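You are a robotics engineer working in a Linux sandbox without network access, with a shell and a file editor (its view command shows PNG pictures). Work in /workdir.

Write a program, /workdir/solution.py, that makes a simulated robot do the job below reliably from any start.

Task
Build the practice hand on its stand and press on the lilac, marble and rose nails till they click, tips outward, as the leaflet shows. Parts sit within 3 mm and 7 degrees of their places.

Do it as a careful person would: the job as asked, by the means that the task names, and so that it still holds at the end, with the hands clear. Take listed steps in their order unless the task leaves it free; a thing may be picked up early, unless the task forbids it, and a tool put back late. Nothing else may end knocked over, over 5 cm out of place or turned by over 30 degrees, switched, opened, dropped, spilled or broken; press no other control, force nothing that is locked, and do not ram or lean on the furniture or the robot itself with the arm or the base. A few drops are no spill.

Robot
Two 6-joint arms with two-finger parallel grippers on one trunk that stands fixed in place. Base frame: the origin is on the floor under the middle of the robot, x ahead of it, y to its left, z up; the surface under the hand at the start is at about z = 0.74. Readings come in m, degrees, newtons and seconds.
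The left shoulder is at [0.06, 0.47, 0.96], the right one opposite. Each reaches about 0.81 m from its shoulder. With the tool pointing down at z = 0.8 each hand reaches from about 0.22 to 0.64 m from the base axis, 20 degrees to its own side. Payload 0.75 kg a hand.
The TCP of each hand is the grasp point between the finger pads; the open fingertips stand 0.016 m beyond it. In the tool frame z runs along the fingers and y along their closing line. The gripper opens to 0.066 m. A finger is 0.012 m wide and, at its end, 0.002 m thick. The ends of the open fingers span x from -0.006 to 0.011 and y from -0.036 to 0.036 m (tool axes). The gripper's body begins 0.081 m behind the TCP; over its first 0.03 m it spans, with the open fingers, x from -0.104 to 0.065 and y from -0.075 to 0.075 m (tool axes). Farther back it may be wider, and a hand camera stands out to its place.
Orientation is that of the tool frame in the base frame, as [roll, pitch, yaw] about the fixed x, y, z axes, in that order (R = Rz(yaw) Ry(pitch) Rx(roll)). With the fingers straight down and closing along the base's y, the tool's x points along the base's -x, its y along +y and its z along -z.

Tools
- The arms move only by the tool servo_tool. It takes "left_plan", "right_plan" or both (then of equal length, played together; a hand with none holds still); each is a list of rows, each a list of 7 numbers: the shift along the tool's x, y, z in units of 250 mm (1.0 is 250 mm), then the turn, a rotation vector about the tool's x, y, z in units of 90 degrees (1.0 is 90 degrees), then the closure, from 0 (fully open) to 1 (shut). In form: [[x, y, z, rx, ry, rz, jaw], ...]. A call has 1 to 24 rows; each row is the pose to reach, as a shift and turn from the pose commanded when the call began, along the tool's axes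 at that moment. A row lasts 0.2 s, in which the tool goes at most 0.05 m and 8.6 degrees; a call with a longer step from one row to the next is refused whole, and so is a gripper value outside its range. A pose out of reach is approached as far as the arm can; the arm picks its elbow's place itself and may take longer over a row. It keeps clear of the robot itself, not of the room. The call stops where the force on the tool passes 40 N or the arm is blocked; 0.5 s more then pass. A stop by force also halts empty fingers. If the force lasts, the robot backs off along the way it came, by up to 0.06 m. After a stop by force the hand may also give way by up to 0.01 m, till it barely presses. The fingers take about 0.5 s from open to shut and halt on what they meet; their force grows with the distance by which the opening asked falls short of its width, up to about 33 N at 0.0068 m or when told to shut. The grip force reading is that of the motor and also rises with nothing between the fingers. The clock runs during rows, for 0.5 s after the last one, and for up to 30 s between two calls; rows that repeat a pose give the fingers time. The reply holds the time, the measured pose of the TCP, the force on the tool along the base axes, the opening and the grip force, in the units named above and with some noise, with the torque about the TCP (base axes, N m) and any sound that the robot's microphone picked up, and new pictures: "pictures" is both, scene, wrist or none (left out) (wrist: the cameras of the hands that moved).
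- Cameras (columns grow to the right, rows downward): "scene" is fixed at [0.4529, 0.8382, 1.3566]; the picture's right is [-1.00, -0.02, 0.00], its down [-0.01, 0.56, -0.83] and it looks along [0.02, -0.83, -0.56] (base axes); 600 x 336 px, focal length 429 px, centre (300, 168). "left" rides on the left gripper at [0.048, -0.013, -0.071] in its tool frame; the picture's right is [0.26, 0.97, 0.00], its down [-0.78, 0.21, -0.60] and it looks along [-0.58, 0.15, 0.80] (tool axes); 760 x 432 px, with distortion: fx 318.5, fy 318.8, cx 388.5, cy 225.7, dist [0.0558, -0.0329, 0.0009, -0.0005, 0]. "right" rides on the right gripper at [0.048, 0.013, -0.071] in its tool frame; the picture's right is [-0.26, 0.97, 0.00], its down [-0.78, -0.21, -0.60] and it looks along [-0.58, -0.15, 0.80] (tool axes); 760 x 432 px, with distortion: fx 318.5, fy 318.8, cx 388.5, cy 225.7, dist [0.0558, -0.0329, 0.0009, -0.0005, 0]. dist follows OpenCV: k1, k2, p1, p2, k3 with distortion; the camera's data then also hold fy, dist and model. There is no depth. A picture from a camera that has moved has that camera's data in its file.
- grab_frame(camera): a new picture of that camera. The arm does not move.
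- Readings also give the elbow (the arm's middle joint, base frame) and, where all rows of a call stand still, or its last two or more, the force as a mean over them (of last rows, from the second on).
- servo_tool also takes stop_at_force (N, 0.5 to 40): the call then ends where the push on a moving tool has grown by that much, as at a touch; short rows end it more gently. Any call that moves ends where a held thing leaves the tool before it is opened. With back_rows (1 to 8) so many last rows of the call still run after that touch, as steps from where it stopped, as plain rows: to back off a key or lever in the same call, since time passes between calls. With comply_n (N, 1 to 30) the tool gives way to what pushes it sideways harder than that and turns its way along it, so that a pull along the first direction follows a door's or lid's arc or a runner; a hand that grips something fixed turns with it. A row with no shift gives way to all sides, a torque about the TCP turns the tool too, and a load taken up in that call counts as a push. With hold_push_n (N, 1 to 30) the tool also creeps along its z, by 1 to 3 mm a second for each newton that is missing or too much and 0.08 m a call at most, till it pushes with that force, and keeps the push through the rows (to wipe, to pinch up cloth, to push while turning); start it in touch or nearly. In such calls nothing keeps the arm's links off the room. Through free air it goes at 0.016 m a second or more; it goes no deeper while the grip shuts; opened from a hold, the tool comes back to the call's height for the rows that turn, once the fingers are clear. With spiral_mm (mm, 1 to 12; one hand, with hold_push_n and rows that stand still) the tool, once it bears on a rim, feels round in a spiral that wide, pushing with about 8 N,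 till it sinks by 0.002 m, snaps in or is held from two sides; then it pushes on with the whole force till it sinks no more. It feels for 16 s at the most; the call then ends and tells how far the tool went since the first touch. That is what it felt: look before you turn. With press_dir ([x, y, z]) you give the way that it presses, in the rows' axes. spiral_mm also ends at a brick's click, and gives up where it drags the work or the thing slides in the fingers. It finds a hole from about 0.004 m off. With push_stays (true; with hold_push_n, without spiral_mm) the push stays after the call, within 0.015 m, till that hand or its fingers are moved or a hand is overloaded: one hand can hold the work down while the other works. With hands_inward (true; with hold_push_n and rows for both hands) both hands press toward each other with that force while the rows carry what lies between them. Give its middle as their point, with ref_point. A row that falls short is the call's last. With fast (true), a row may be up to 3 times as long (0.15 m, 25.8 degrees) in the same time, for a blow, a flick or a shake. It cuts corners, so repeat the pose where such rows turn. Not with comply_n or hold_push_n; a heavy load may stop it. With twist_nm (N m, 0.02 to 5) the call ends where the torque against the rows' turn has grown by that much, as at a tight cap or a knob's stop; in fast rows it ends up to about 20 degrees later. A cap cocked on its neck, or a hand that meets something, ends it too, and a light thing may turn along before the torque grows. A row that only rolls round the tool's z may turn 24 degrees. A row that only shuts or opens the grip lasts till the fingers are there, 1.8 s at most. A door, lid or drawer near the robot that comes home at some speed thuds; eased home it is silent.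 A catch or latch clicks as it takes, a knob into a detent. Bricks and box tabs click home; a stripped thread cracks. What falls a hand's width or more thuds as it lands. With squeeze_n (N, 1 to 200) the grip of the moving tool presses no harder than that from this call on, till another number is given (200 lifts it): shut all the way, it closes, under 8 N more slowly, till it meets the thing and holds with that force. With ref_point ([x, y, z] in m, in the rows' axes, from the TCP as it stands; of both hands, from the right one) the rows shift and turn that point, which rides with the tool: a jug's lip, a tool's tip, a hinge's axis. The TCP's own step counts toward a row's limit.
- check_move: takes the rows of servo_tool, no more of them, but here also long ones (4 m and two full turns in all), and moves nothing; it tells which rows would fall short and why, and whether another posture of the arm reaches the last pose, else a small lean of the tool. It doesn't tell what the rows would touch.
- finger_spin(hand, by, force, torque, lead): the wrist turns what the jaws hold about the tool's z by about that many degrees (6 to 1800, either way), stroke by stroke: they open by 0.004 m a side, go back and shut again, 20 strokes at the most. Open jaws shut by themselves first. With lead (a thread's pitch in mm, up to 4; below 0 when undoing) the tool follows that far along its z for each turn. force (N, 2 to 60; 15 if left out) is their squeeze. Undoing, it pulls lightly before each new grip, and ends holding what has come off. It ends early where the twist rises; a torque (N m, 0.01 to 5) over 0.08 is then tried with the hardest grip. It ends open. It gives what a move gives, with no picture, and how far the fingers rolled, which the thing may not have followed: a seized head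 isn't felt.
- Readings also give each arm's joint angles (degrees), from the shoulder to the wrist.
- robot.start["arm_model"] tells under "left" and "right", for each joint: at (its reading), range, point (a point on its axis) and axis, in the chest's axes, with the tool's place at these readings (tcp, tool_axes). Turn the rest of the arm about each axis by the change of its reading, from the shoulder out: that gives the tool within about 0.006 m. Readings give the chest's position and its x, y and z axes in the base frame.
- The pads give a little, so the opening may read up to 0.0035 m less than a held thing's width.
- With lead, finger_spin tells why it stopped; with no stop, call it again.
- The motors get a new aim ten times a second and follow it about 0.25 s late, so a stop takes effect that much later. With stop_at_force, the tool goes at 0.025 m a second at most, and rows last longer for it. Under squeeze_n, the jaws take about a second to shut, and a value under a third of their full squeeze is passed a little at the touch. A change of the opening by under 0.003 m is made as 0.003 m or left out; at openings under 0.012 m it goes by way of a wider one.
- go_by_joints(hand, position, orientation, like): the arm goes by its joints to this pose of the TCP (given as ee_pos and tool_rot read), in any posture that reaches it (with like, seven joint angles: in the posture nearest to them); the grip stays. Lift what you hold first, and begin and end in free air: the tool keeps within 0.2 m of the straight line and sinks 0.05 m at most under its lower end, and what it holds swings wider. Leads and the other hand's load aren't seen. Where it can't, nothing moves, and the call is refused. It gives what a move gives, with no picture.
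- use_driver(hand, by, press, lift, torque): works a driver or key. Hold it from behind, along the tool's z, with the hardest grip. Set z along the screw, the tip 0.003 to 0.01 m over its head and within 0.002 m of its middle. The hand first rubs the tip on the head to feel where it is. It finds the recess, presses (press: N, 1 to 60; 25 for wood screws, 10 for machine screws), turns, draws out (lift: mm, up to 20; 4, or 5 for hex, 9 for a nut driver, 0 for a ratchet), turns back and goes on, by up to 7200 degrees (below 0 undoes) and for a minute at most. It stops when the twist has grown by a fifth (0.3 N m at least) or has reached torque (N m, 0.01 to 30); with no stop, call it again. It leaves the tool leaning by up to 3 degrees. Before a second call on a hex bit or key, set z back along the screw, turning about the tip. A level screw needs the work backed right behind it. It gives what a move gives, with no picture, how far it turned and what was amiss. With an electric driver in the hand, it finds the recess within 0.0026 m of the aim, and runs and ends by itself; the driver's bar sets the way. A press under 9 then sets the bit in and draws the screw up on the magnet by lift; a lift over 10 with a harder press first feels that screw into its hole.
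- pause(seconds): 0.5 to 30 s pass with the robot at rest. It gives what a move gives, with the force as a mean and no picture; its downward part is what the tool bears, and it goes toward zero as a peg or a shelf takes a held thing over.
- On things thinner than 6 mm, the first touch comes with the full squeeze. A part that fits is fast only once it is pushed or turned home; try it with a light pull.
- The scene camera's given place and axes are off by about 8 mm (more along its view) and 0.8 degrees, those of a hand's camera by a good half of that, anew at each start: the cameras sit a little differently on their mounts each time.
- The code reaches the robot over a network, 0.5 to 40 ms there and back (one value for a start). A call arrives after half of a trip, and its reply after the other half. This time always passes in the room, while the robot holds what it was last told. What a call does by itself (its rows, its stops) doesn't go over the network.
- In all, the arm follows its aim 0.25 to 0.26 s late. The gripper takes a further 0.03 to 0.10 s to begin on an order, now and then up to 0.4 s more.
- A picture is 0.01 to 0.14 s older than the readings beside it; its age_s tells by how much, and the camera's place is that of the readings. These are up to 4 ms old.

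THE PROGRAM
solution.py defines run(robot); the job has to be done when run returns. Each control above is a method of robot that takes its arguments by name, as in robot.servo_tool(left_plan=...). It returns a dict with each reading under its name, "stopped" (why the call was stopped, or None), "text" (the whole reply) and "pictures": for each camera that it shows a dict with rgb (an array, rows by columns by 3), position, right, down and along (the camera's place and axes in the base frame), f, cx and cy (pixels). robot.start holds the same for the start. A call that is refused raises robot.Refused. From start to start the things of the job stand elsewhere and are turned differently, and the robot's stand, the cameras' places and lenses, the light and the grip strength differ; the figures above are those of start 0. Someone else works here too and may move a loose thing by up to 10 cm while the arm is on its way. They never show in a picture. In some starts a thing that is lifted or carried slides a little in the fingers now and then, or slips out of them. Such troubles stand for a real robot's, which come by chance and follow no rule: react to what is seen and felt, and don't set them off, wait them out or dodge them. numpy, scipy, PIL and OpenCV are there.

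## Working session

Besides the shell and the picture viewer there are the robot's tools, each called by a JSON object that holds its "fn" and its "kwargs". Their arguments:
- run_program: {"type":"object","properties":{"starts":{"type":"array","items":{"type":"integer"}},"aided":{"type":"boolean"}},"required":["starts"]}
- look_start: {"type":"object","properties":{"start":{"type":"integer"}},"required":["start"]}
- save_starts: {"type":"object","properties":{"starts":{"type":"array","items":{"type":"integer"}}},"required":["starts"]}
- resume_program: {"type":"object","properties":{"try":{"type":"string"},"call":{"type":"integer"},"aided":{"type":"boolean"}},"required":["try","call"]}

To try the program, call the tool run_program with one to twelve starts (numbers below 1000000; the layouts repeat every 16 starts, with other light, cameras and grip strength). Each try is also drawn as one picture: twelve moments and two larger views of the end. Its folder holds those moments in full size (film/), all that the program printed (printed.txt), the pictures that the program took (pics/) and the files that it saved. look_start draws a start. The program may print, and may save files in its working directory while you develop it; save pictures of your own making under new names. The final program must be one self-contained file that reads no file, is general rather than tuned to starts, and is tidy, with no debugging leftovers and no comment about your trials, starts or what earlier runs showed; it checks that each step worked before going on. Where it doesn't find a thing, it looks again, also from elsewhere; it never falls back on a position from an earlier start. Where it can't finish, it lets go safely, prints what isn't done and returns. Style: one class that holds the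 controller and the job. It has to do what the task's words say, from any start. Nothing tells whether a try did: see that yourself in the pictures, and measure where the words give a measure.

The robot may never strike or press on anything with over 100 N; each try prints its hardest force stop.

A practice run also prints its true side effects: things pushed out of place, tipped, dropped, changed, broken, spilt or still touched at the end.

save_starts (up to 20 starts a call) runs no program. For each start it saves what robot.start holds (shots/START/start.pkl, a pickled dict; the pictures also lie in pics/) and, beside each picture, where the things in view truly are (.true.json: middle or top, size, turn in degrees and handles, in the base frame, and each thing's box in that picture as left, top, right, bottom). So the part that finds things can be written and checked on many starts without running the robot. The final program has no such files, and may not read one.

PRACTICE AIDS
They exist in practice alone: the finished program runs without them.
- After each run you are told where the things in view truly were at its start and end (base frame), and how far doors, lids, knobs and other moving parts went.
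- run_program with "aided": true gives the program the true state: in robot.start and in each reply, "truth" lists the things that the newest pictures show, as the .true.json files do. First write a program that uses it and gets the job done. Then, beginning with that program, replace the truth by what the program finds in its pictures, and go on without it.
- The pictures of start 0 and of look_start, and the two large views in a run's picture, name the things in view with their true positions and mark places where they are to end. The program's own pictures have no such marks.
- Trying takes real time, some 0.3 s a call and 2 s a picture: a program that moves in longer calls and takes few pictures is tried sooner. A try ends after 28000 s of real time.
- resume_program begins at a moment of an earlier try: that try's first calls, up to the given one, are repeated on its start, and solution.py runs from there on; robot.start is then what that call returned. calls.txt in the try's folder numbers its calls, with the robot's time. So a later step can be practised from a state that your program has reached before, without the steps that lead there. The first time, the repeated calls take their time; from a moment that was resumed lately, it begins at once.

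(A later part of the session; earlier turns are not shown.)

{"fn": "run_program", "kwargs": {"starts": [64,65,66,67,68,69,70,73,74,75,77,78], "aided": true}}

```text
start 64: the program ran to its end; ended at 1518 s after 738 calls; force stops 0; side effects: none; picture: runs/053_start64/film.png
truly, at the start (base frame, m): hand stand middle [0.452, 0.057, 0.759], turned -85.0 degrees; purple cradle bar middle [0.325, 0.247, 0.756], turned 74.0 degrees; practice palm middle [0.491, 0.302, 0.758], turned -57.0 degrees; long practice finger middle [0.432, -0.09, 0.754], turned -90.0 degrees; practice thumb middle [0.446, -0.13, 0.755], turned -90.0 degrees; medium practice finger middle [0.437, -0.17, 0.754], turned -90.0 degrees; short practice finger middle [0.445, -0.21, 0.754], turned -90.0 degrees; medium practice finger middle [0.402, -0.284, 0.748], turned 91.0 degrees; marble nail middle [0.322, -0.09, 0.76], turned -90.0 degrees; lilac nail middle [0.322, -0.13, 0.76], turned -90.0 degrees; finger board middle [0.395, -0.17, 0.749], turned -90.0 degrees; palm board middle [0.416, 0.277, 0.743], turned -89.0 degrees
truly, at the end (base frame, m): hand stand middle [0.452, 0.057, 0.759], turned -85.0 degrees; purple cradle bar middle [0.386, 0.061, 0.76], turned -85.0 degrees; practice palm middle [0.479, 0.064, 0.776], turned -84.0 degrees; long practice finger middle [0.382, 0.045, 0.775], turned -79.0 degrees; practice thumb middle [0.456, 0.004, 0.775], turned -31.0 degrees; medium practice finger middle [0.398, 0.019, 0.775], turned -64.0 degrees; short practice finger middle [0.397, 0.099, 0.775], turned -105.0 degrees; medium practice finger middle [0.385, 0.072, 0.775], turned -89.0 degrees; marble nail middle [0.336, 0.036, 0.78], turned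 -79.0 degrees; lilac nail middle [0.36, 0.0, 0.78], turned -67.0 degrees; rose nail middle [0.439, -0.024, 0.78], turned -38.0 degrees; marble nail middle [0.344, 0.071, 0.78], turned -85.0 degrees; lilac nail middle [0.364, 0.107, 0.781], turned -106.0 degrees; palm board middle [0.416, 0.277, 0.743], turned -89.0 degrees; finger board middle [0.394, -0.171, 0.749], turned -90.0 degrees
cradle bar: the cradle bar slipped out
thumb nail: the thumb nail does not sit in its place
The hand is built and all five nails have clicked.

start 65: the program ran to its end; ended at 1774 s after 860 calls; force stops 1, the hardest at 40 N; side effects: none; picture: runs/053_start65/film.png
truly, at the start (base frame, m): hand stand middle [0.483, 0.049, 0.759], turned -92.0 degrees; purple cradle bar middle [0.336, 0.3, 0.755], turned -45.0 degrees; practice palm middle [0.515, 0.258, 0.758], turned -154.0 degrees; long practice finger middle [0.585, -0.119, 0.748], turned 170.0 degrees; practice thumb middle [0.496, -0.13, 0.755], turned -90.0 degrees; medium practice finger middle [0.487, -0.17, 0.754], turned -90.0 degrees; short practice finger middle [0.495, -0.21, 0.754], turned -90.0 degrees; medium practice finger middle [0.47, -0.302, 0.748], turned 121.0 degrees; marble nail middle [0.372, -0.09, 0.76], turned -90.0 degrees; lilac nail middle [0.372, -0.13, 0.76], turned -90.0 degrees; rose nail middle [0.372, -0.17, 0.76], turned -90.0 degrees; marble nail middle [0.372, -0.21, 0.76], turned -90.0 degrees; lilac nail middle [0.372, -0.25, 0.76], turned -90.0 degrees; finger board middle [0.445, -0.17, 0.749], turned -90.0 degrees; palm board middle [0.46, 0.275, 0.743], turned -90.0 degrees
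truly, at the end (base frame, m): hand stand middle [0.483, 0.049, 0.759], turned -92.0 degrees; purple cradle bar middle [0.417, 0.061, 0.76], turned -92.0 degrees; practice palm middle [0.51, 0.053, 0.776], turned -92.0 degrees; long practice finger middle [0.412, 0.046, 0.775], turned -84.0 degrees; practice thumb middle [0.479, -0.003, 0.775], turned -39.0 degrees; medium practice finger middle [0.422, 0.019, 0.775], turned -72.0 degrees; short practice finger middle [0.433, 0.1, 0.775], turned -114.0 degrees; medium practice finger middle [0.418, 0.075, 0.775], turned -99.0 degrees; marble nail middle [0.366, 0.041, 0.78], turned -84.0 degrees; lilac nail middle [0.382, 0.006, 0.78], turned -70.0 degrees; rose nail middle [0.458, -0.028, 0.78], turned -40.0 degrees; marble nail middle [0.376, 0.081, 0.78], turned -95.0 degrees; lilac nail middle [0.402, 0.114, 0.781], turned -130.0 degrees; palm board middle [0.46, 0.275, 0.743], turned -90.0 degrees; finger board middle [0.446, -0.156, 0.749], turned -91.0 degrees
little finger: the short finger is not where it was
thumb nail: the thumb nail does not sit in its place
thumb nail: the jaws did not close on the rose nail as they should
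thumb nail: the jaws did not close on the rose nail as they should
thumb nail: the right hand was stopped
thumb nail: the rose nail is not where it was
The hand is built and all five nails have clicked.

start 66: the program ran to its end; ended at 1780 s after 864 calls; force stops 0; side effects: none; picture: runs/053_start66/film.png
truly, at the start (base frame, m): hand stand middle [0.55, 0.071, 0.759], turned -92.0 degrees; purple cradle bar middle [0.384, 0.28, 0.753], turned -105.0 degrees; practice palm middle [0.539, 0.275, 0.758], turned 76.0 degrees; long practice finger middle [0.517, -0.045, 0.748], turned 148.0 degrees; practice thumb middle [0.546, -0.13, 0.755], turned -90.0 degrees; medium practice finger middle [0.537, -0.17, 0.754], turned -90.0 degrees; short practice finger middle [0.652, -0.221, 0.748], turned 4.0 degrees; medium practice finger middle [0.524, -0.209, 0.754], turned -77.0 degrees; marble nail middle [0.422, -0.09, 0.76], turned -90.0 degrees; lilac nail middle [0.422, -0.13, 0.76], turned -90.0 degrees; rose nail middle [0.422, -0.17, 0.76], turned -90.0 degrees; marble nail middle [0.422, -0.21, 0.76], turned -90.0 degrees; lilac nail middle [0.422, -0.25, 0.76], turned -90.0 degrees; finger board middle [0.495, -0.17, 0.749], turned -90.0 degrees; palm board middle [0.52, 0.303, 0.743], turned -108.0 degrees
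truly, at the end (base frame, m): hand stand middle [0.51, 0.087, 0.759], turned -92.0 degrees; purple cradle bar middle [0.444, 0.1, 0.76], turned -93.0 degrees; practice palm middle [0.537, 0.09, 0.776], turned -92.0 degrees; long practice finger middle [0.44, 0.084, 0.775], turned -85.0 degrees; practice thumb middle [0.505, 0.035, 0.775], turned -42.0 degrees; medium practice finger middle [0.45, 0.058, 0.775], turned -73.0 degrees; short practice finger middle [0.461, 0.137, 0.775], turned -114.0 degrees; medium practice finger middle [0.446, 0.114, 0.775], turned -101.0 degrees; marble nail middle [0.393, 0.08, 0.78], turned -86.0 degrees; lilac nail middle [0.41, 0.046, 0.78], turned -74.0 degrees; rose nail middle [0.483, 0.011, 0.78], turned -42.0 degrees; marble nail middle [0.404, 0.122, 0.78], turned -100.0 degrees; lilac nail middle [0.43, 0.151, 0.781], turned -113.0 degrees; palm board middle [0.52, 0.303, 0.743], turned -108.0 degrees; finger board middle [0.495, -0.17, 0.749], turned -90.0 degrees
middle finger: the long finger is not where it was
little nail: the little nail does not sit in its place
The hand is built and all five nails have clicked.

start 67: the program ran to its end; ended at 3300 s after 1212 calls; force stops 0; side effects: hand nail middle on the floor; picture: runs/053_start67/film.png
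truly, at the start (base frame, m): hand stand middle [0.476, 0.068, 0.759], turned -87.0 degrees; purple cradle bar middle [0.286, 0.204, 0.754], turned 105.0 degrees; practice palm middle [0.493, 0.277, 0.758], turned -16.0 degrees; long practice finger middle [0.432, -0.09, 0.754], turned -90.0 degrees; practice thumb middle [0.446, -0.13, 0.755], turned -90.0 degrees; medium practice finger middle [0.437, -0.17, 0.754], turned -90.0 degrees; short practice finger middle [0.45, -0.211, 0.754], turned 77.0 degrees; medium practice finger middle [0.433, -0.299, 0.749], turned -53.0 degrees; marble nail middle [0.322, -0.09, 0.76], turned -90.0 degrees; lilac nail middle [0.322, -0.13, 0.76], turned -90.0 degrees; rose nail middle [0.322, -0.17, 0.76], turned -90.0 degrees; marble nail middle [0.322, -0.21, 0.76], turned -90.0 degrees; lilac nail middle [0.322, -0.25, 0.76], turned -90.0 degrees; finger board middle [0.395, -0.17, 0.749], turned -90.0 degrees; palm board middle [0.41, 0.275, 0.743], turned -90.0 degrees; leaflet middle [0.708, 0.04, 0.873], turned -91.0 degrees
truly, at the end (base frame, m): hand stand middle [0.482, 0.072, 0.759], turned -87.0 degrees; purple cradle bar middle [0.415, 0.079, 0.76], turned -86.0 degrees; practice palm middle [0.509, 0.078, 0.776], turned -87.0 degrees; long practice finger middle [0.411, 0.062, 0.775], turned -78.0 degrees; practice thumb middle [0.483, 0.02, 0.775], turned -35.0 degrees; medium practice finger middle [0.425, 0.038, 0.775], turned -67.0 degrees; short practice finger middle [0.429, 0.118, 0.775], turned -109.0 degrees; medium practice finger middle [0.416, 0.093, 0.775], turned -95.0 degrees; lilac nail middle [0.322, -0.13, 0.76], turned -90.0 degrees; rose nail middle [0.322, -0.17, 0.76], turned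 -90.0 degrees; lilac nail middle [0.322, -0.25, 0.76], turned -90.0 degrees; palm board middle [0.41, 0.275, 0.743], turned -90.0 degrees; finger board middle [0.395, -0.17, 0.749], turned -90.0 degrees
ring nail: the ring nail does not sit in its place
ring nail: the marble nail is not where it was
ring nail: the marble nail is not where it was
ring nail: the marble nail is not where it was
ring nail: the marble nail is not where it was
ring nail: the marble nail is not where it was
ring nail: the marble nail is not where it was
ring nail: the marble nail is not where it was
ring nail: the marble nail is not where it was
ring nail: the marble nail is not where it was
ring nail: the marble nail is not where it was
ring nail: the jaws did not close on the marble nail as they should
the ring nail could not be put in place
Not done: ring nail, index nail, little nail, thumb nail

start 68: the program ran to its end; ended at 1744 s after 853 calls; force stops 0; side effects: none; picture: runs/053_start68/film.png
truly, at the start (base frame, m): hand stand middle [0.533, 0.052, 0.759], turned -87.0 degrees; purple cradle bar middle [0.383, 0.266, 0.754], turned 125.0 degrees; practice palm middle [0.591, 0.284, 0.758], turned 144.0 degrees; long practice finger middle [0.501, -0.07, 0.754], turned -90.0 degrees; practice thumb middle [0.546, -0.13, 0.755], turned -90.0 degrees; medium practice finger middle [0.627, -0.169, 0.749], turned 83.0 degrees; short practice finger middle [0.545, -0.21, 0.754], turned -90.0 degrees; medium practice finger middle [0.54, -0.302, 0.748], turned -118.0 degrees; marble nail middle [0.422, -0.09, 0.76], turned -90.0 degrees; lilac nail middle [0.422, -0.13, 0.76], turned -90.0 degrees; rose nail middle [0.422, -0.17, 0.76], turned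 -90.0 degrees; marble nail middle [0.422, -0.21, 0.76], turned -90.0 degrees; lilac nail middle [0.422, -0.25, 0.76], turned -90.0 degrees; finger board middle [0.495, -0.17, 0.749], turned -90.0 degrees; palm board middle [0.511, 0.281, 0.743], turned -87.0 degrees
truly, at the end (base frame, m): hand stand middle [0.507, 0.058, 0.759], turned -86.0 degrees; purple cradle bar middle [0.441, 0.063, 0.76], turned -86.0 degrees; practice palm middle [0.534, 0.065, 0.776], turned -85.0 degrees; long practice finger middle [0.438, 0.048, 0.775], turned -79.0 degrees; practice thumb middle [0.51, 0.006, 0.775], turned -33.0 degrees; medium practice finger middle [0.44, 0.077, 0.775], turned -93.0 degrees; short practice finger middle [0.453, 0.104, 0.775], turned -109.0 degrees; medium practice finger middle [0.451, 0.023, 0.775], turned -67.0 degrees; marble nail middle [0.392, 0.039, 0.78], turned -77.0 degrees; lilac nail middle [0.412, 0.006, 0.78], turned -62.0 degrees; rose nail middle [0.492, -0.022, 0.78], turned -32.0 degrees; marble nail middle [0.398, 0.08, 0.78], turned -94.0 degrees; lilac nail middle [0.42, 0.114, 0.781], turned -109.0 degrees; palm board middle [0.511, 0.281, 0.743], turned -87.0 degrees; finger board middle [0.495, -0.17, 0.749], turned -90.0 degrees
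palm: the palm slipped out
little nail: the little nail did not click
The hand is built and all five nails have clicked.

start 69: the program ran to its end; ended at 1563 s after 698 calls; force stops 0; side effects: none; picture: runs/053_start69/film.png
truly, at the start (base frame, m): hand stand middle [0.472, 0.053, 0.759], turned -84.0 degrees; purple cradle bar middle [0.317, 0.277, 0.756], turned -96.0 degrees; practice palm middle [0.453, 0.287, 0.758], turned 58.0 degrees; long practice finger middle [0.398, -0.089, 0.754], turned -88.0 degrees; practice thumb middle [0.532, -0.146, 0.749], turned 133.0 degrees; medium practice finger middle [0.437, -0.17, 0.754], turned -90.0 degrees; short practice finger middle [0.445, -0.21, 0.754], turned -90.0 degrees; medium practice finger middle [0.396, -0.266, 0.754], turned -113.0 degrees; marble nail middle [0.322, -0.09, 0.76], turned -90.0 degrees; lilac nail middle [0.322, -0.13, 0.76], turned -90.0 degrees; rose nail middle [0.322, -0.17, 0.76], turned -90.0 degrees; marble nail middle [0.322, -0.21, 0.76], turned -90.0 degrees; lilac nail middle [0.322, -0.25, 0.76], turned -90.0 degrees; finger board middle [0.395, -0.17, 0.749], turned -90.0 degrees; palm board middle [0.394, 0.268, 0.743], turned -96.0 degrees
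truly, at the end (base frame, m): hand stand middle [0.471, 0.055, 0.759], turned -85.0 degrees; purple cradle bar middle [0.404, 0.059, 0.76], turned -85.0 degrees; practice palm middle [0.498, 0.061, 0.776], turned -85.0 degrees; long practice finger middle [0.399, 0.044, 0.775], turned -78.0 degrees; practice thumb middle [0.473, 0.003, 0.775], turned -33.0 degrees; medium practice finger middle [0.402, 0.072, 0.775], turned -90.0 degrees; short practice finger middle [0.416, 0.098, 0.775], turned -104.0 degrees; medium practice finger middle [0.414, 0.019, 0.775], turned -66.0 degrees; marble nail middle [0.353, 0.034, 0.78], turned -78.0 degrees; lilac nail middle [0.375, 0.002, 0.78], turned -69.0 degrees; rose nail middle [0.321, -0.17, 0.76], turned -90.0 degrees; marble nail middle [0.36, 0.072, 0.78], turned -85.0 degrees; lilac nail middle [0.384, 0.105, 0.782], turned -52.0 degrees; palm board middle [0.394, 0.268, 0.743], turned -96.0 degrees; finger board middle [0.395, -0.17, 0.749], turned -90.0 degrees
ring finger: the medium finger is not where it was
ring nail: the right hand does not get to its place
little nail: the little nail does not sit in its place
no lilac nail is to be seen
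Not done: little nail, thumb nail

start 70: the program ran to its end; ended at 1594 s after 809 calls; force stops 0; side effects: none; picture: runs/053_start70/film.png
truly, at the start (base frame, m): hand stand middle [0.487, 0.004, 0.759], turned -88.0 degrees; purple cradle bar middle [0.325, 0.189, 0.755], turned 63.0 degrees; practice palm middle [0.485, 0.228, 0.758], turned 16.0 degrees; long practice finger middle [0.482, -0.14, 0.754], turned -90.0 degrees; practice thumb middle [0.496, -0.18, 0.755], turned -90.0 degrees; medium practice finger middle [0.487, -0.22, 0.754], turned -90.0 degrees; short practice finger middle [0.495, -0.26, 0.754], turned -90.0 degrees; medium practice finger middle [0.457, -0.32, 0.754], turned -88.0 degrees; marble nail middle [0.372, -0.14, 0.76], turned -90.0 degrees; lilac nail middle [0.372, -0.18, 0.76], turned -90.0 degrees; rose nail middle [0.372, -0.22, 0.76], turned -90.0 degrees; marble nail middle [0.372, -0.26, 0.76], turned -90.0 degrees; lilac nail middle [0.372, -0.3, 0.76], turned -90.0 degrees; finger board middle [0.445, -0.22, 0.749], turned -90.0 degrees; palm board middle [0.449, 0.218, 0.743], turned -90.0 degrees
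truly, at the end (base frame, m): hand stand middle [0.458, 0.028, 0.759], turned -88.0 degrees; purple cradle bar middle [0.392, 0.036, 0.76], turned -88.0 degrees; practice palm middle [0.485, 0.034, 0.776], turned -88.0 degrees; long practice finger middle [0.389, 0.021, 0.775], turned -81.0 degrees; practice thumb middle [0.457, -0.024, 0.775], turned -37.0 degrees; medium practice finger middle [0.402, -0.006, 0.775], turned -66.0 degrees; short practice finger middle [0.406, 0.075, 0.775], turned -109.0 degrees; medium practice finger middle [0.392, 0.051, 0.775], turned -96.0 degrees; marble nail middle [0.343, 0.013, 0.78], turned -83.0 degrees; lilac nail middle [0.363, -0.023, 0.78], turned -65.0 degrees; rose nail middle [0.437, -0.05, 0.78], turned -36.0 degrees; marble nail middle [0.35, 0.055, 0.78], turned -96.0 degrees; lilac nail middle [0.374, 0.085, 0.781], turned -106.0 degrees; palm board middle [0.449, 0.218, 0.743], turned -90.0 degrees; finger board middle [0.445, -0.22, 0.749], turned -90.0 degrees
palm: the palm slipped out
little finger: the little finger does not sit in its place
The hand is built and all five nails have clicked.

start 73: the program ran to its end; ended at 1829 s after 860 calls; force stops 0; side effects: none; picture: runs/053_start73/film.png
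truly, at the start (base frame, m): hand stand middle [0.499, 0.011, 0.759], turned -82.0 degrees; purple cradle bar middle [0.334, 0.222, 0.756], turned -131.0 degrees; practice palm middle [0.502, 0.222, 0.758], turned 3.0 degrees; long practice finger middle [0.482, -0.14, 0.754], turned -90.0 degrees; practice thumb middle [0.496, -0.18, 0.755], turned -90.0 degrees; medium practice finger middle [0.58, -0.246, 0.748], turned 31.0 degrees; short practice finger middle [0.495, -0.26, 0.754], turned -90.0 degrees; medium practice finger middle [0.487, -0.3, 0.754], turned -90.0 degrees; marble nail middle [0.372, -0.14, 0.76], turned -90.0 degrees; lilac nail middle [0.372, -0.18, 0.76], turned -90.0 degrees; rose nail middle [0.372, -0.22, 0.76], turned -90.0 degrees; marble nail middle [0.372, -0.26, 0.76], turned -90.0 degrees; lilac nail middle [0.372, -0.3, 0.76], turned -90.0 degrees; finger board middle [0.445, -0.22, 0.749], turned -90.0 degrees; palm board middle [0.425, 0.225, 0.743], turned -97.0 degrees
truly, at the end (base frame, m): hand stand middle [0.459, 0.033, 0.759], turned -80.0 degrees; purple cradle bar middle [0.393, 0.031, 0.76], turned -80.0 degrees; practice palm middle [0.486, 0.042, 0.776], turned -80.0 degrees; long practice finger middle [0.391, 0.016, 0.775], turned -74.0 degrees; practice thumb middle [0.465, -0.019, 0.775], turned -29.0 degrees; medium practice finger middle [0.391, 0.045, 0.775], turned -88.0 degrees; short practice finger middle [0.401, 0.071, 0.775], turned -101.0 degrees; medium practice finger middle [0.407, -0.008, 0.775], turned -60.0 degrees; marble nail middle [0.346, 0.003, 0.78], turned -74.0 degrees; lilac nail middle [0.371, -0.029, 0.78], turned -60.0 degrees; rose nail middle [0.449, -0.048, 0.78], turned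 -27.0 degrees; marble nail middle [0.349, 0.044, 0.78], turned -88.0 degrees; lilac nail middle [0.368, 0.078, 0.781], turned -99.0 degrees; palm board middle [0.424, 0.227, 0.743], turned -96.0 degrees; finger board middle [0.441, -0.224, 0.749], turned -89.0 degrees
thumb nail: the rose nail slipped out
thumb nail: the rose nail is not where it was
thumb nail: the rose nail slipped out
thumb nail: the rose nail is not where it was
thumb nail: the rose nail cannot be gripped as it lies
thumb nail: the rose nail is not where it was
thumb nail: the jaws did not close on the rose nail as they should
thumb nail: the rose nail is not where it was
thumb nail: the rose nail cannot be gripped as it lies
The hand is built and all five nails have clicked.

start 74: the program ran to its end; ended at 1652 s after 841 calls; force stops 0; side effects: none; picture: runs/053_start74/film.png
truly, at the start (base frame, m): hand stand middle [0.443, 0.072, 0.759], turned -90.0 degrees; purple cradle bar middle [0.283, 0.195, 0.754], turned 81.0 degrees; practice palm middle [0.467, 0.246, 0.758], turned 2.0 degrees; long practice finger middle [0.409, -0.076, 0.754], turned -110.0 degrees; practice thumb middle [0.446, -0.13, 0.755], turned -90.0 degrees; medium practice finger middle [0.44, -0.172, 0.754], turned 93.0 degrees; short practice finger middle [0.445, -0.21, 0.754], turned -90.0 degrees; medium practice finger middle [0.437, -0.25, 0.754], turned -90.0 degrees; lilac nail middle [0.322, -0.13, 0.76], turned -90.0 degrees; rose nail middle [0.322, -0.17, 0.76], turned -90.0 degrees; marble nail middle [0.322, -0.21, 0.76], turned -90.0 degrees; lilac nail middle [0.322, -0.25, 0.76], turned -90.0 degrees; finger board middle [0.395, -0.17, 0.749], turned -90.0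 degrees; palm board middle [0.41, 0.275, 0.743], turned -90.0 degrees; leaflet middle [0.741, 0.114, 0.873], turned -98.0 degrees
truly, at the end (base frame, m): hand stand middle [0.443, 0.072, 0.759], turned -90.0 degrees; purple cradle bar middle [0.377, 0.081, 0.76], turned -90.0 degrees; practice palm middle [0.471, 0.077, 0.776], turned -89.0 degrees; long practice finger middle [0.374, 0.067, 0.775], turned -83.0 degrees; practice thumb middle [0.441, 0.02, 0.775], turned -39.0 degrees; medium practice finger middle [0.385, 0.041, 0.775], turned -70.0 degrees; short practice finger middle [0.393, 0.12, 0.775], turned -111.0 degrees; medium practice finger middle [0.378, 0.094, 0.775], turned -94.0 degrees; marble nail middle [0.327, 0.062, 0.78], turned -85.0 degrees; lilac nail middle [0.346, 0.026, 0.78], turned -69.0 degrees; rose nail middle [0.42, -0.005, 0.78], turned -39.0 degrees; marble nail middle [0.336, 0.096, 0.78], turned -94.0 degrees; lilac nail middle [0.361, 0.132, 0.781], turned -111.0 degrees; palm board middle [0.41, 0.275, 0.743], turned -90.0 degrees; finger board middle [0.395, -0.17, 0.749], turned -90.0 degrees
ring nail: the ring nail does not sit in its place
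ring nail: the ring nail does not sit in its place
little nail: the little nail does not sit in its place
The hand is built and all five nails have clicked.

start 75: the program ran to its end; ended at 1664 s after 826 calls; force stops 0; side effects: none; picture: runs/053_start75/film.png
truly, at the start (base frame, m): hand stand middle [0.519, 0.012, 0.759], turned -95.0 degrees; purple cradle bar middle [0.327, 0.221, 0.756], turned 72.0 degrees; practice palm middle [0.487, 0.257, 0.758], turned 125.0 degrees; long practice finger middle [0.583, -0.231, 0.748], turned -30.0 degrees; practice thumb middle [0.473, -0.125, 0.755], turned -72.0 degrees; medium practice finger middle [0.487, -0.22, 0.754], turned -90.0 degrees; short practice finger middle [0.495, -0.26, 0.754], turned -90.0 degrees; medium practice finger middle [0.461, -0.34, 0.751], turned -125.0 degrees; marble nail middle [0.372, -0.14, 0.76], turned -90.0 degrees; lilac nail middle [0.372, -0.18, 0.76], turned -90.0 degrees; rose nail middle [0.372, -0.22, 0.76], turned -90.0 degrees; marble nail middle [0.372, -0.26, 0.76], turned -90.0 degrees; lilac nail middle [0.372, -0.3, 0.76], turned -90.0 degrees; finger board middle [0.445, -0.22, 0.749], turned -90.0 degrees; palm board middle [0.413, 0.238, 0.743], turned -81.0 degrees
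truly, at the end (base frame, m): hand stand middle [0.449, 0.031, 0.759], turned -102.0 degrees; purple cradle bar middle [0.386, 0.055, 0.76], turned -102.0 degrees; practice palm middle [0.476, 0.03, 0.776], turned -102.0 degrees; long practice finger middle [0.38, 0.041, 0.775], turned -95.0 degrees; practice thumb middle [0.435, -0.02, 0.775], turned -50.0 degrees; medium practice finger middle [0.385, 0.013, 0.775], turned -81.0 degrees; short practice finger middle [0.41, 0.089, 0.775], turned -122.0 degrees; medium practice finger middle [0.391, 0.069, 0.775], turned -110.0 degrees; marble nail middle [0.333, 0.045, 0.78], turned -96.0 degrees; lilac nail middle [0.344, 0.006, 0.78], turned -80.0 degrees; rose nail middle [0.41, -0.041, 0.78], turned -51.0 degrees; marble nail middle [0.351, 0.083, 0.78], turned -106.0 degrees; lilac nail middle [0.381, 0.107, 0.781], turned -120.0 degrees; palm board middle [0.413, 0.238, 0.743], turned -81.0 degrees; finger board middle [0.445, -0.22, 0.749], turned -90.0 degrees
stand: the stand is not where it was
little finger: the little finger does not sit in its place
The hand is built and all five nails have clicked.

start 77: the program ran to its end; ended at 1479 s after 736 calls; force stops 0; side effects: none; picture: runs/053_start77/film.png
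truly, at the start (base frame, m): hand stand middle [0.488, 0.0, 0.759], turned -94.0 degrees; purple cradle bar middle [0.349, 0.245, 0.756], turned -165.0 degrees; practice palm middle [0.516, 0.219, 0.758], turned 4.0 degrees; long practice finger middle [0.482, -0.14, 0.754], turned -90.0 degrees; practice thumb middle [0.496, -0.18, 0.755], turned -90.0 degrees; medium practice finger middle [0.444, -0.234, 0.754], turned -118.0 degrees; short practice finger middle [0.581, -0.29, 0.748], turned 37.0 degrees; medium practice finger middle [0.467, -0.316, 0.754], turned -96.0 degrees; marble nail middle [0.372, -0.14, 0.76], turned -90.0 degrees; lilac nail middle [0.372, -0.18, 0.76], turned -90.0 degrees; rose nail middle [0.372, -0.22, 0.76], turned -90.0 degrees; marble nail middle [0.372, -0.26, 0.76], turned -90.0 degrees; lilac nail middle [0.372, -0.3, 0.76], turned -90.0 degrees; finger board middle [0.445, -0.22, 0.749], turned -90.0 degrees; palm board middle [0.465, 0.251, 0.743], turned -88.0 degrees
truly, at the end (base frame, m): hand stand middle [0.456, 0.036, 0.759], turned -95.0 degrees; purple cradle bar middle [0.392, 0.052, 0.76], turned -96.0 degrees; practice palm middle [0.484, 0.038, 0.776], turned -96.0 degrees; long practice finger middle [0.386, 0.038, 0.775], turned -88.0 degrees; practice thumb middle [0.449, -0.015, 0.775], turned -43.0 degrees; medium practice finger middle [0.395, 0.011, 0.775], turned -75.0 degrees; short practice finger middle [0.41, 0.09, 0.775], turned -116.0 degrees; medium practice finger middle [0.394, 0.067, 0.775], turned -103.0 degrees; marble nail middle [0.34, 0.037, 0.78], turned -90.0 degrees; lilac nail middle [0.355, 0.0, 0.78], turned -76.0 degrees; rose nail middle [0.426, -0.039, 0.78], turned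 -42.0 degrees; marble nail middle [0.353, 0.077, 0.78], turned -102.0 degrees; lilac nail middle [0.38, 0.105, 0.781], turned -117.0 degrees; palm board middle [0.465, 0.251, 0.743], turned -88.0 degrees; finger board middle [0.445, -0.22, 0.749], turned -90.0 degrees
The hand is built and all five nails have clicked.

start 78: the program ran to its end; ended at 375 s after 134 calls; force stops 0; side effects: none; picture: runs/053_start78/film.png
truly, at the start (base frame, m): hand stand middle [0.509, 0.003, 0.759], turned -85.0 degrees; purple cradle bar middle [0.326, 0.15, 0.755], turned 72.0 degrees; practice palm middle [0.484, 0.202, 0.758], turned -149.0 degrees; long practice finger middle [0.482, -0.14, 0.754], turned -90.0 degrees; practice thumb middle [0.447, -0.2, 0.755], turned -126.0 degrees; medium practice finger middle [0.58, -0.19, 0.748], turned 178.0 degrees; short practice finger middle [0.495, -0.26, 0.754], turned -90.0 degrees; medium practice finger middle [0.487, -0.3, 0.754], turned -90.0 degrees; marble nail middle [0.372, -0.14, 0.76], turned -90.0 degrees; lilac nail middle [0.372, -0.18, 0.76], turned -90.0 degrees; rose nail middle [0.372, -0.22, 0.76], turned -90.0 degrees; marble nail middle [0.372, -0.26, 0.76], turned -90.0 degrees; lilac nail middle [0.372, -0.3, 0.76], turned -90.0 degrees; finger board middle [0.445, -0.22, 0.749], turned -90.0 degrees; palm board middle [0.438, 0.224, 0.743], turned -105.0 degrees
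truly, at the end (base frame, m): hand stand middle [0.472, -0.008, 0.759], turned -82.0 degrees; purple cradle bar middle [0.405, -0.007, 0.76], turned -82.0 degrees; practice palm middle [0.484, 0.202, 0.758], turned -149.0 degrees; long practice finger middle [0.482, -0.14, 0.754], turned -90.0 degrees; practice thumb middle [0.447, -0.2, 0.755], turned -126.0 degrees; medium practice finger middle [0.58, -0.19, 0.748], turned 178.0 degrees; short practice finger middle [0.495, -0.26, 0.754], turned -90.0 degrees; medium practice finger middle [0.487, -0.3, 0.754], turned -90.0 degrees; marble nail middle [0.372, -0.14, 0.76], turned -90.0 degrees; lilac nail middle [0.372, -0.18, 0.76], turned -90.0 degrees; rose nail middle [0.372, -0.22, 0.76], turned -90.0 degrees; marble nail middle [0.372, -0.26, 0.76], turned -90.0 degrees; lilac nail middle [0.372, -0.3, 0.76], turned -90.0 degrees; palm board middle [0.438, 0.224, 0.743], turned -105.0 degrees; finger board middle [0.445, -0.22, 0.749], turned -90.0 degrees
palm: the palm cannot be gripped as it lies
palm: the palm cannot be gripped as it lies
palm: the palm cannot be gripped as it lies
palm: the palm cannot be gripped as it lies
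palm: the palm cannot be gripped as it lies
palm: the palm cannot be gripped as it lies
palm: the palm cannot be gripped as it lies
palm: the palm cannot be gripped as it lies
palm: the palm cannot be gripped as it lies
palm: the palm cannot be gripped as it lies
palm: the palm cannot be gripped as it lies
palm: the palm cannot be gripped as it lies
the palm could not be put in place
Not done: palm, middle finger, index finger, ring finger, little finger, thumb, middle nail, ring nail, index nail, little nail, thumb nail
```

```bash
cd /workdir && ls && wc -l src/*.py && cat build.sh devrun.py lg.py && ls runs | tail -20
```

```text
__pycache__
an1.py
an10.py
an11.py
an12.py
an13.py
an14.py
an15.py
an16.py
an17.py
an18.py
an19.py
an2.py
an20.py
an21.py
an22.py
an23.py
an24.py
an25.py
an26.py
an27.py
an28.py
an29.py
an3.py
an30.py
an31.py
an32.py
an33.py
an34.py
an35.py
an36.py
an37.py
an38.py
an39.py
an4.py
an40.py
an41.py
an42.py
an43.py
an44.py
an45.py
an46.py
an47.py
an48.py
an49.py
an5.py
an50.py
an51.py
an52.py
an53.py
an6.py
an60.py
an61.py
an62.py
an63.py
an64.py
an65.py
an66.py
an67.py
an68.py
an69.py
an7.py
an70.py
an8.py
an9.py
bodyB.pkl
build.sh
bundle.py
cal.py
core.py
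dev.py
devrun.py
dv.py
e1.py
e2.py
e3.py
e4.py
e5.py
e6.py
ed.py
fing.pkl
fit2.py
fitdev.py
job.py
job_old.py
job_v1.py
lg.py
m_cams.pkl
m_jaw.pkl
nail.pkl
ortho.py
palm.pkl
pics
runs
sheet.py
shots
show.py
solution.py
src
src_v1
src_v2
src_v3
src_v4
src_v5
start0
up.py
v
xp.py
zoom.py
    74 src/a_base.py
   130 src/b1_shapes.py
   256 src/b2_pictures.py
    36 src/b3_kinds.py
    71 src/b4_grips.py
    41 src/b5_steps.py
    45 src/c_head.py
   240 src/d_arm.py
   272 src/e_see.py
   224 src/f_plan.py
   178 src/g_handle.py
   369 src/h_job.py
     2 src/z_run.py
  1938 total
#!/bin/bash
cd /workdir; python3 - <<'P'
import glob
parts=[open(f).read().rstrip('\n') for f in sorted(glob.glob('src/*.py'))]
out=parts[0]
for p in parts[1:]: out+=('\n\n' if p.startswith('    ') else '\n\n\n')+p
open('job.py','w').write(out+'\n')
P
import sys; sys.path.insert(0,'/workdir')
from dv import *
def run(robot):
    watch(HandBuilder(Tap(robot))).run()
import sys,glob,re
# lg.py RUN [start] [from] [to] : brief log;  'all' shows looks in full
a=[x for x in sys.argv[1:] if x not in('all','mid')];full='all' in sys.argv;mid='mid' in sys.argv
for d in sorted(glob.glob('/workdir/runs/%s*'%a[0])):
    print('#####',d.split('/')[-1]);lo,hi=(int(a[1]),int(a[2])) if len(a)>2 else (0,99999)
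    last=None
    for l in open(d+'/log.txt'):
        l=l.rstrip()
        try: n=int(l[:4])
        except: continue
        if not lo<=n<=hi: continue
        if 'out of reach, appr' in l:
            if last is not None and n-last<45: last=n;continue
            last=n;l=l[:11]+'>> '+l.split('>>')[1].split()[0]+' '+l.split('(row')[1][:80]
        if full: print(l[:260])
        elif mid:
            if '  press ' not in l: print(re.sub(r'look (.) .*?( \| off|$)',r'look \1\2',l)[:150])
        elif re.search(r'!!|>>|shift|set_aside|SLIDE|NUDGE|pass_over',l) and 'heard: snap' not in l: print(l[:130])
    if len(a)<3:
        L=open(d+'/log.txt').read().splitlines();print(L[-1][:60]);print(open(d+'/printed.txt').read().splitlines()[-1][:150])
049_start51
049_start53
049_start56
049_start57
049_start59
050_start59
051_start51
052_start60
053_start64
053_start65
053_start66
053_start67
053_start68
053_start69
053_start70
053_start73
053_start74
053_start75
053_start77
053_start78
```

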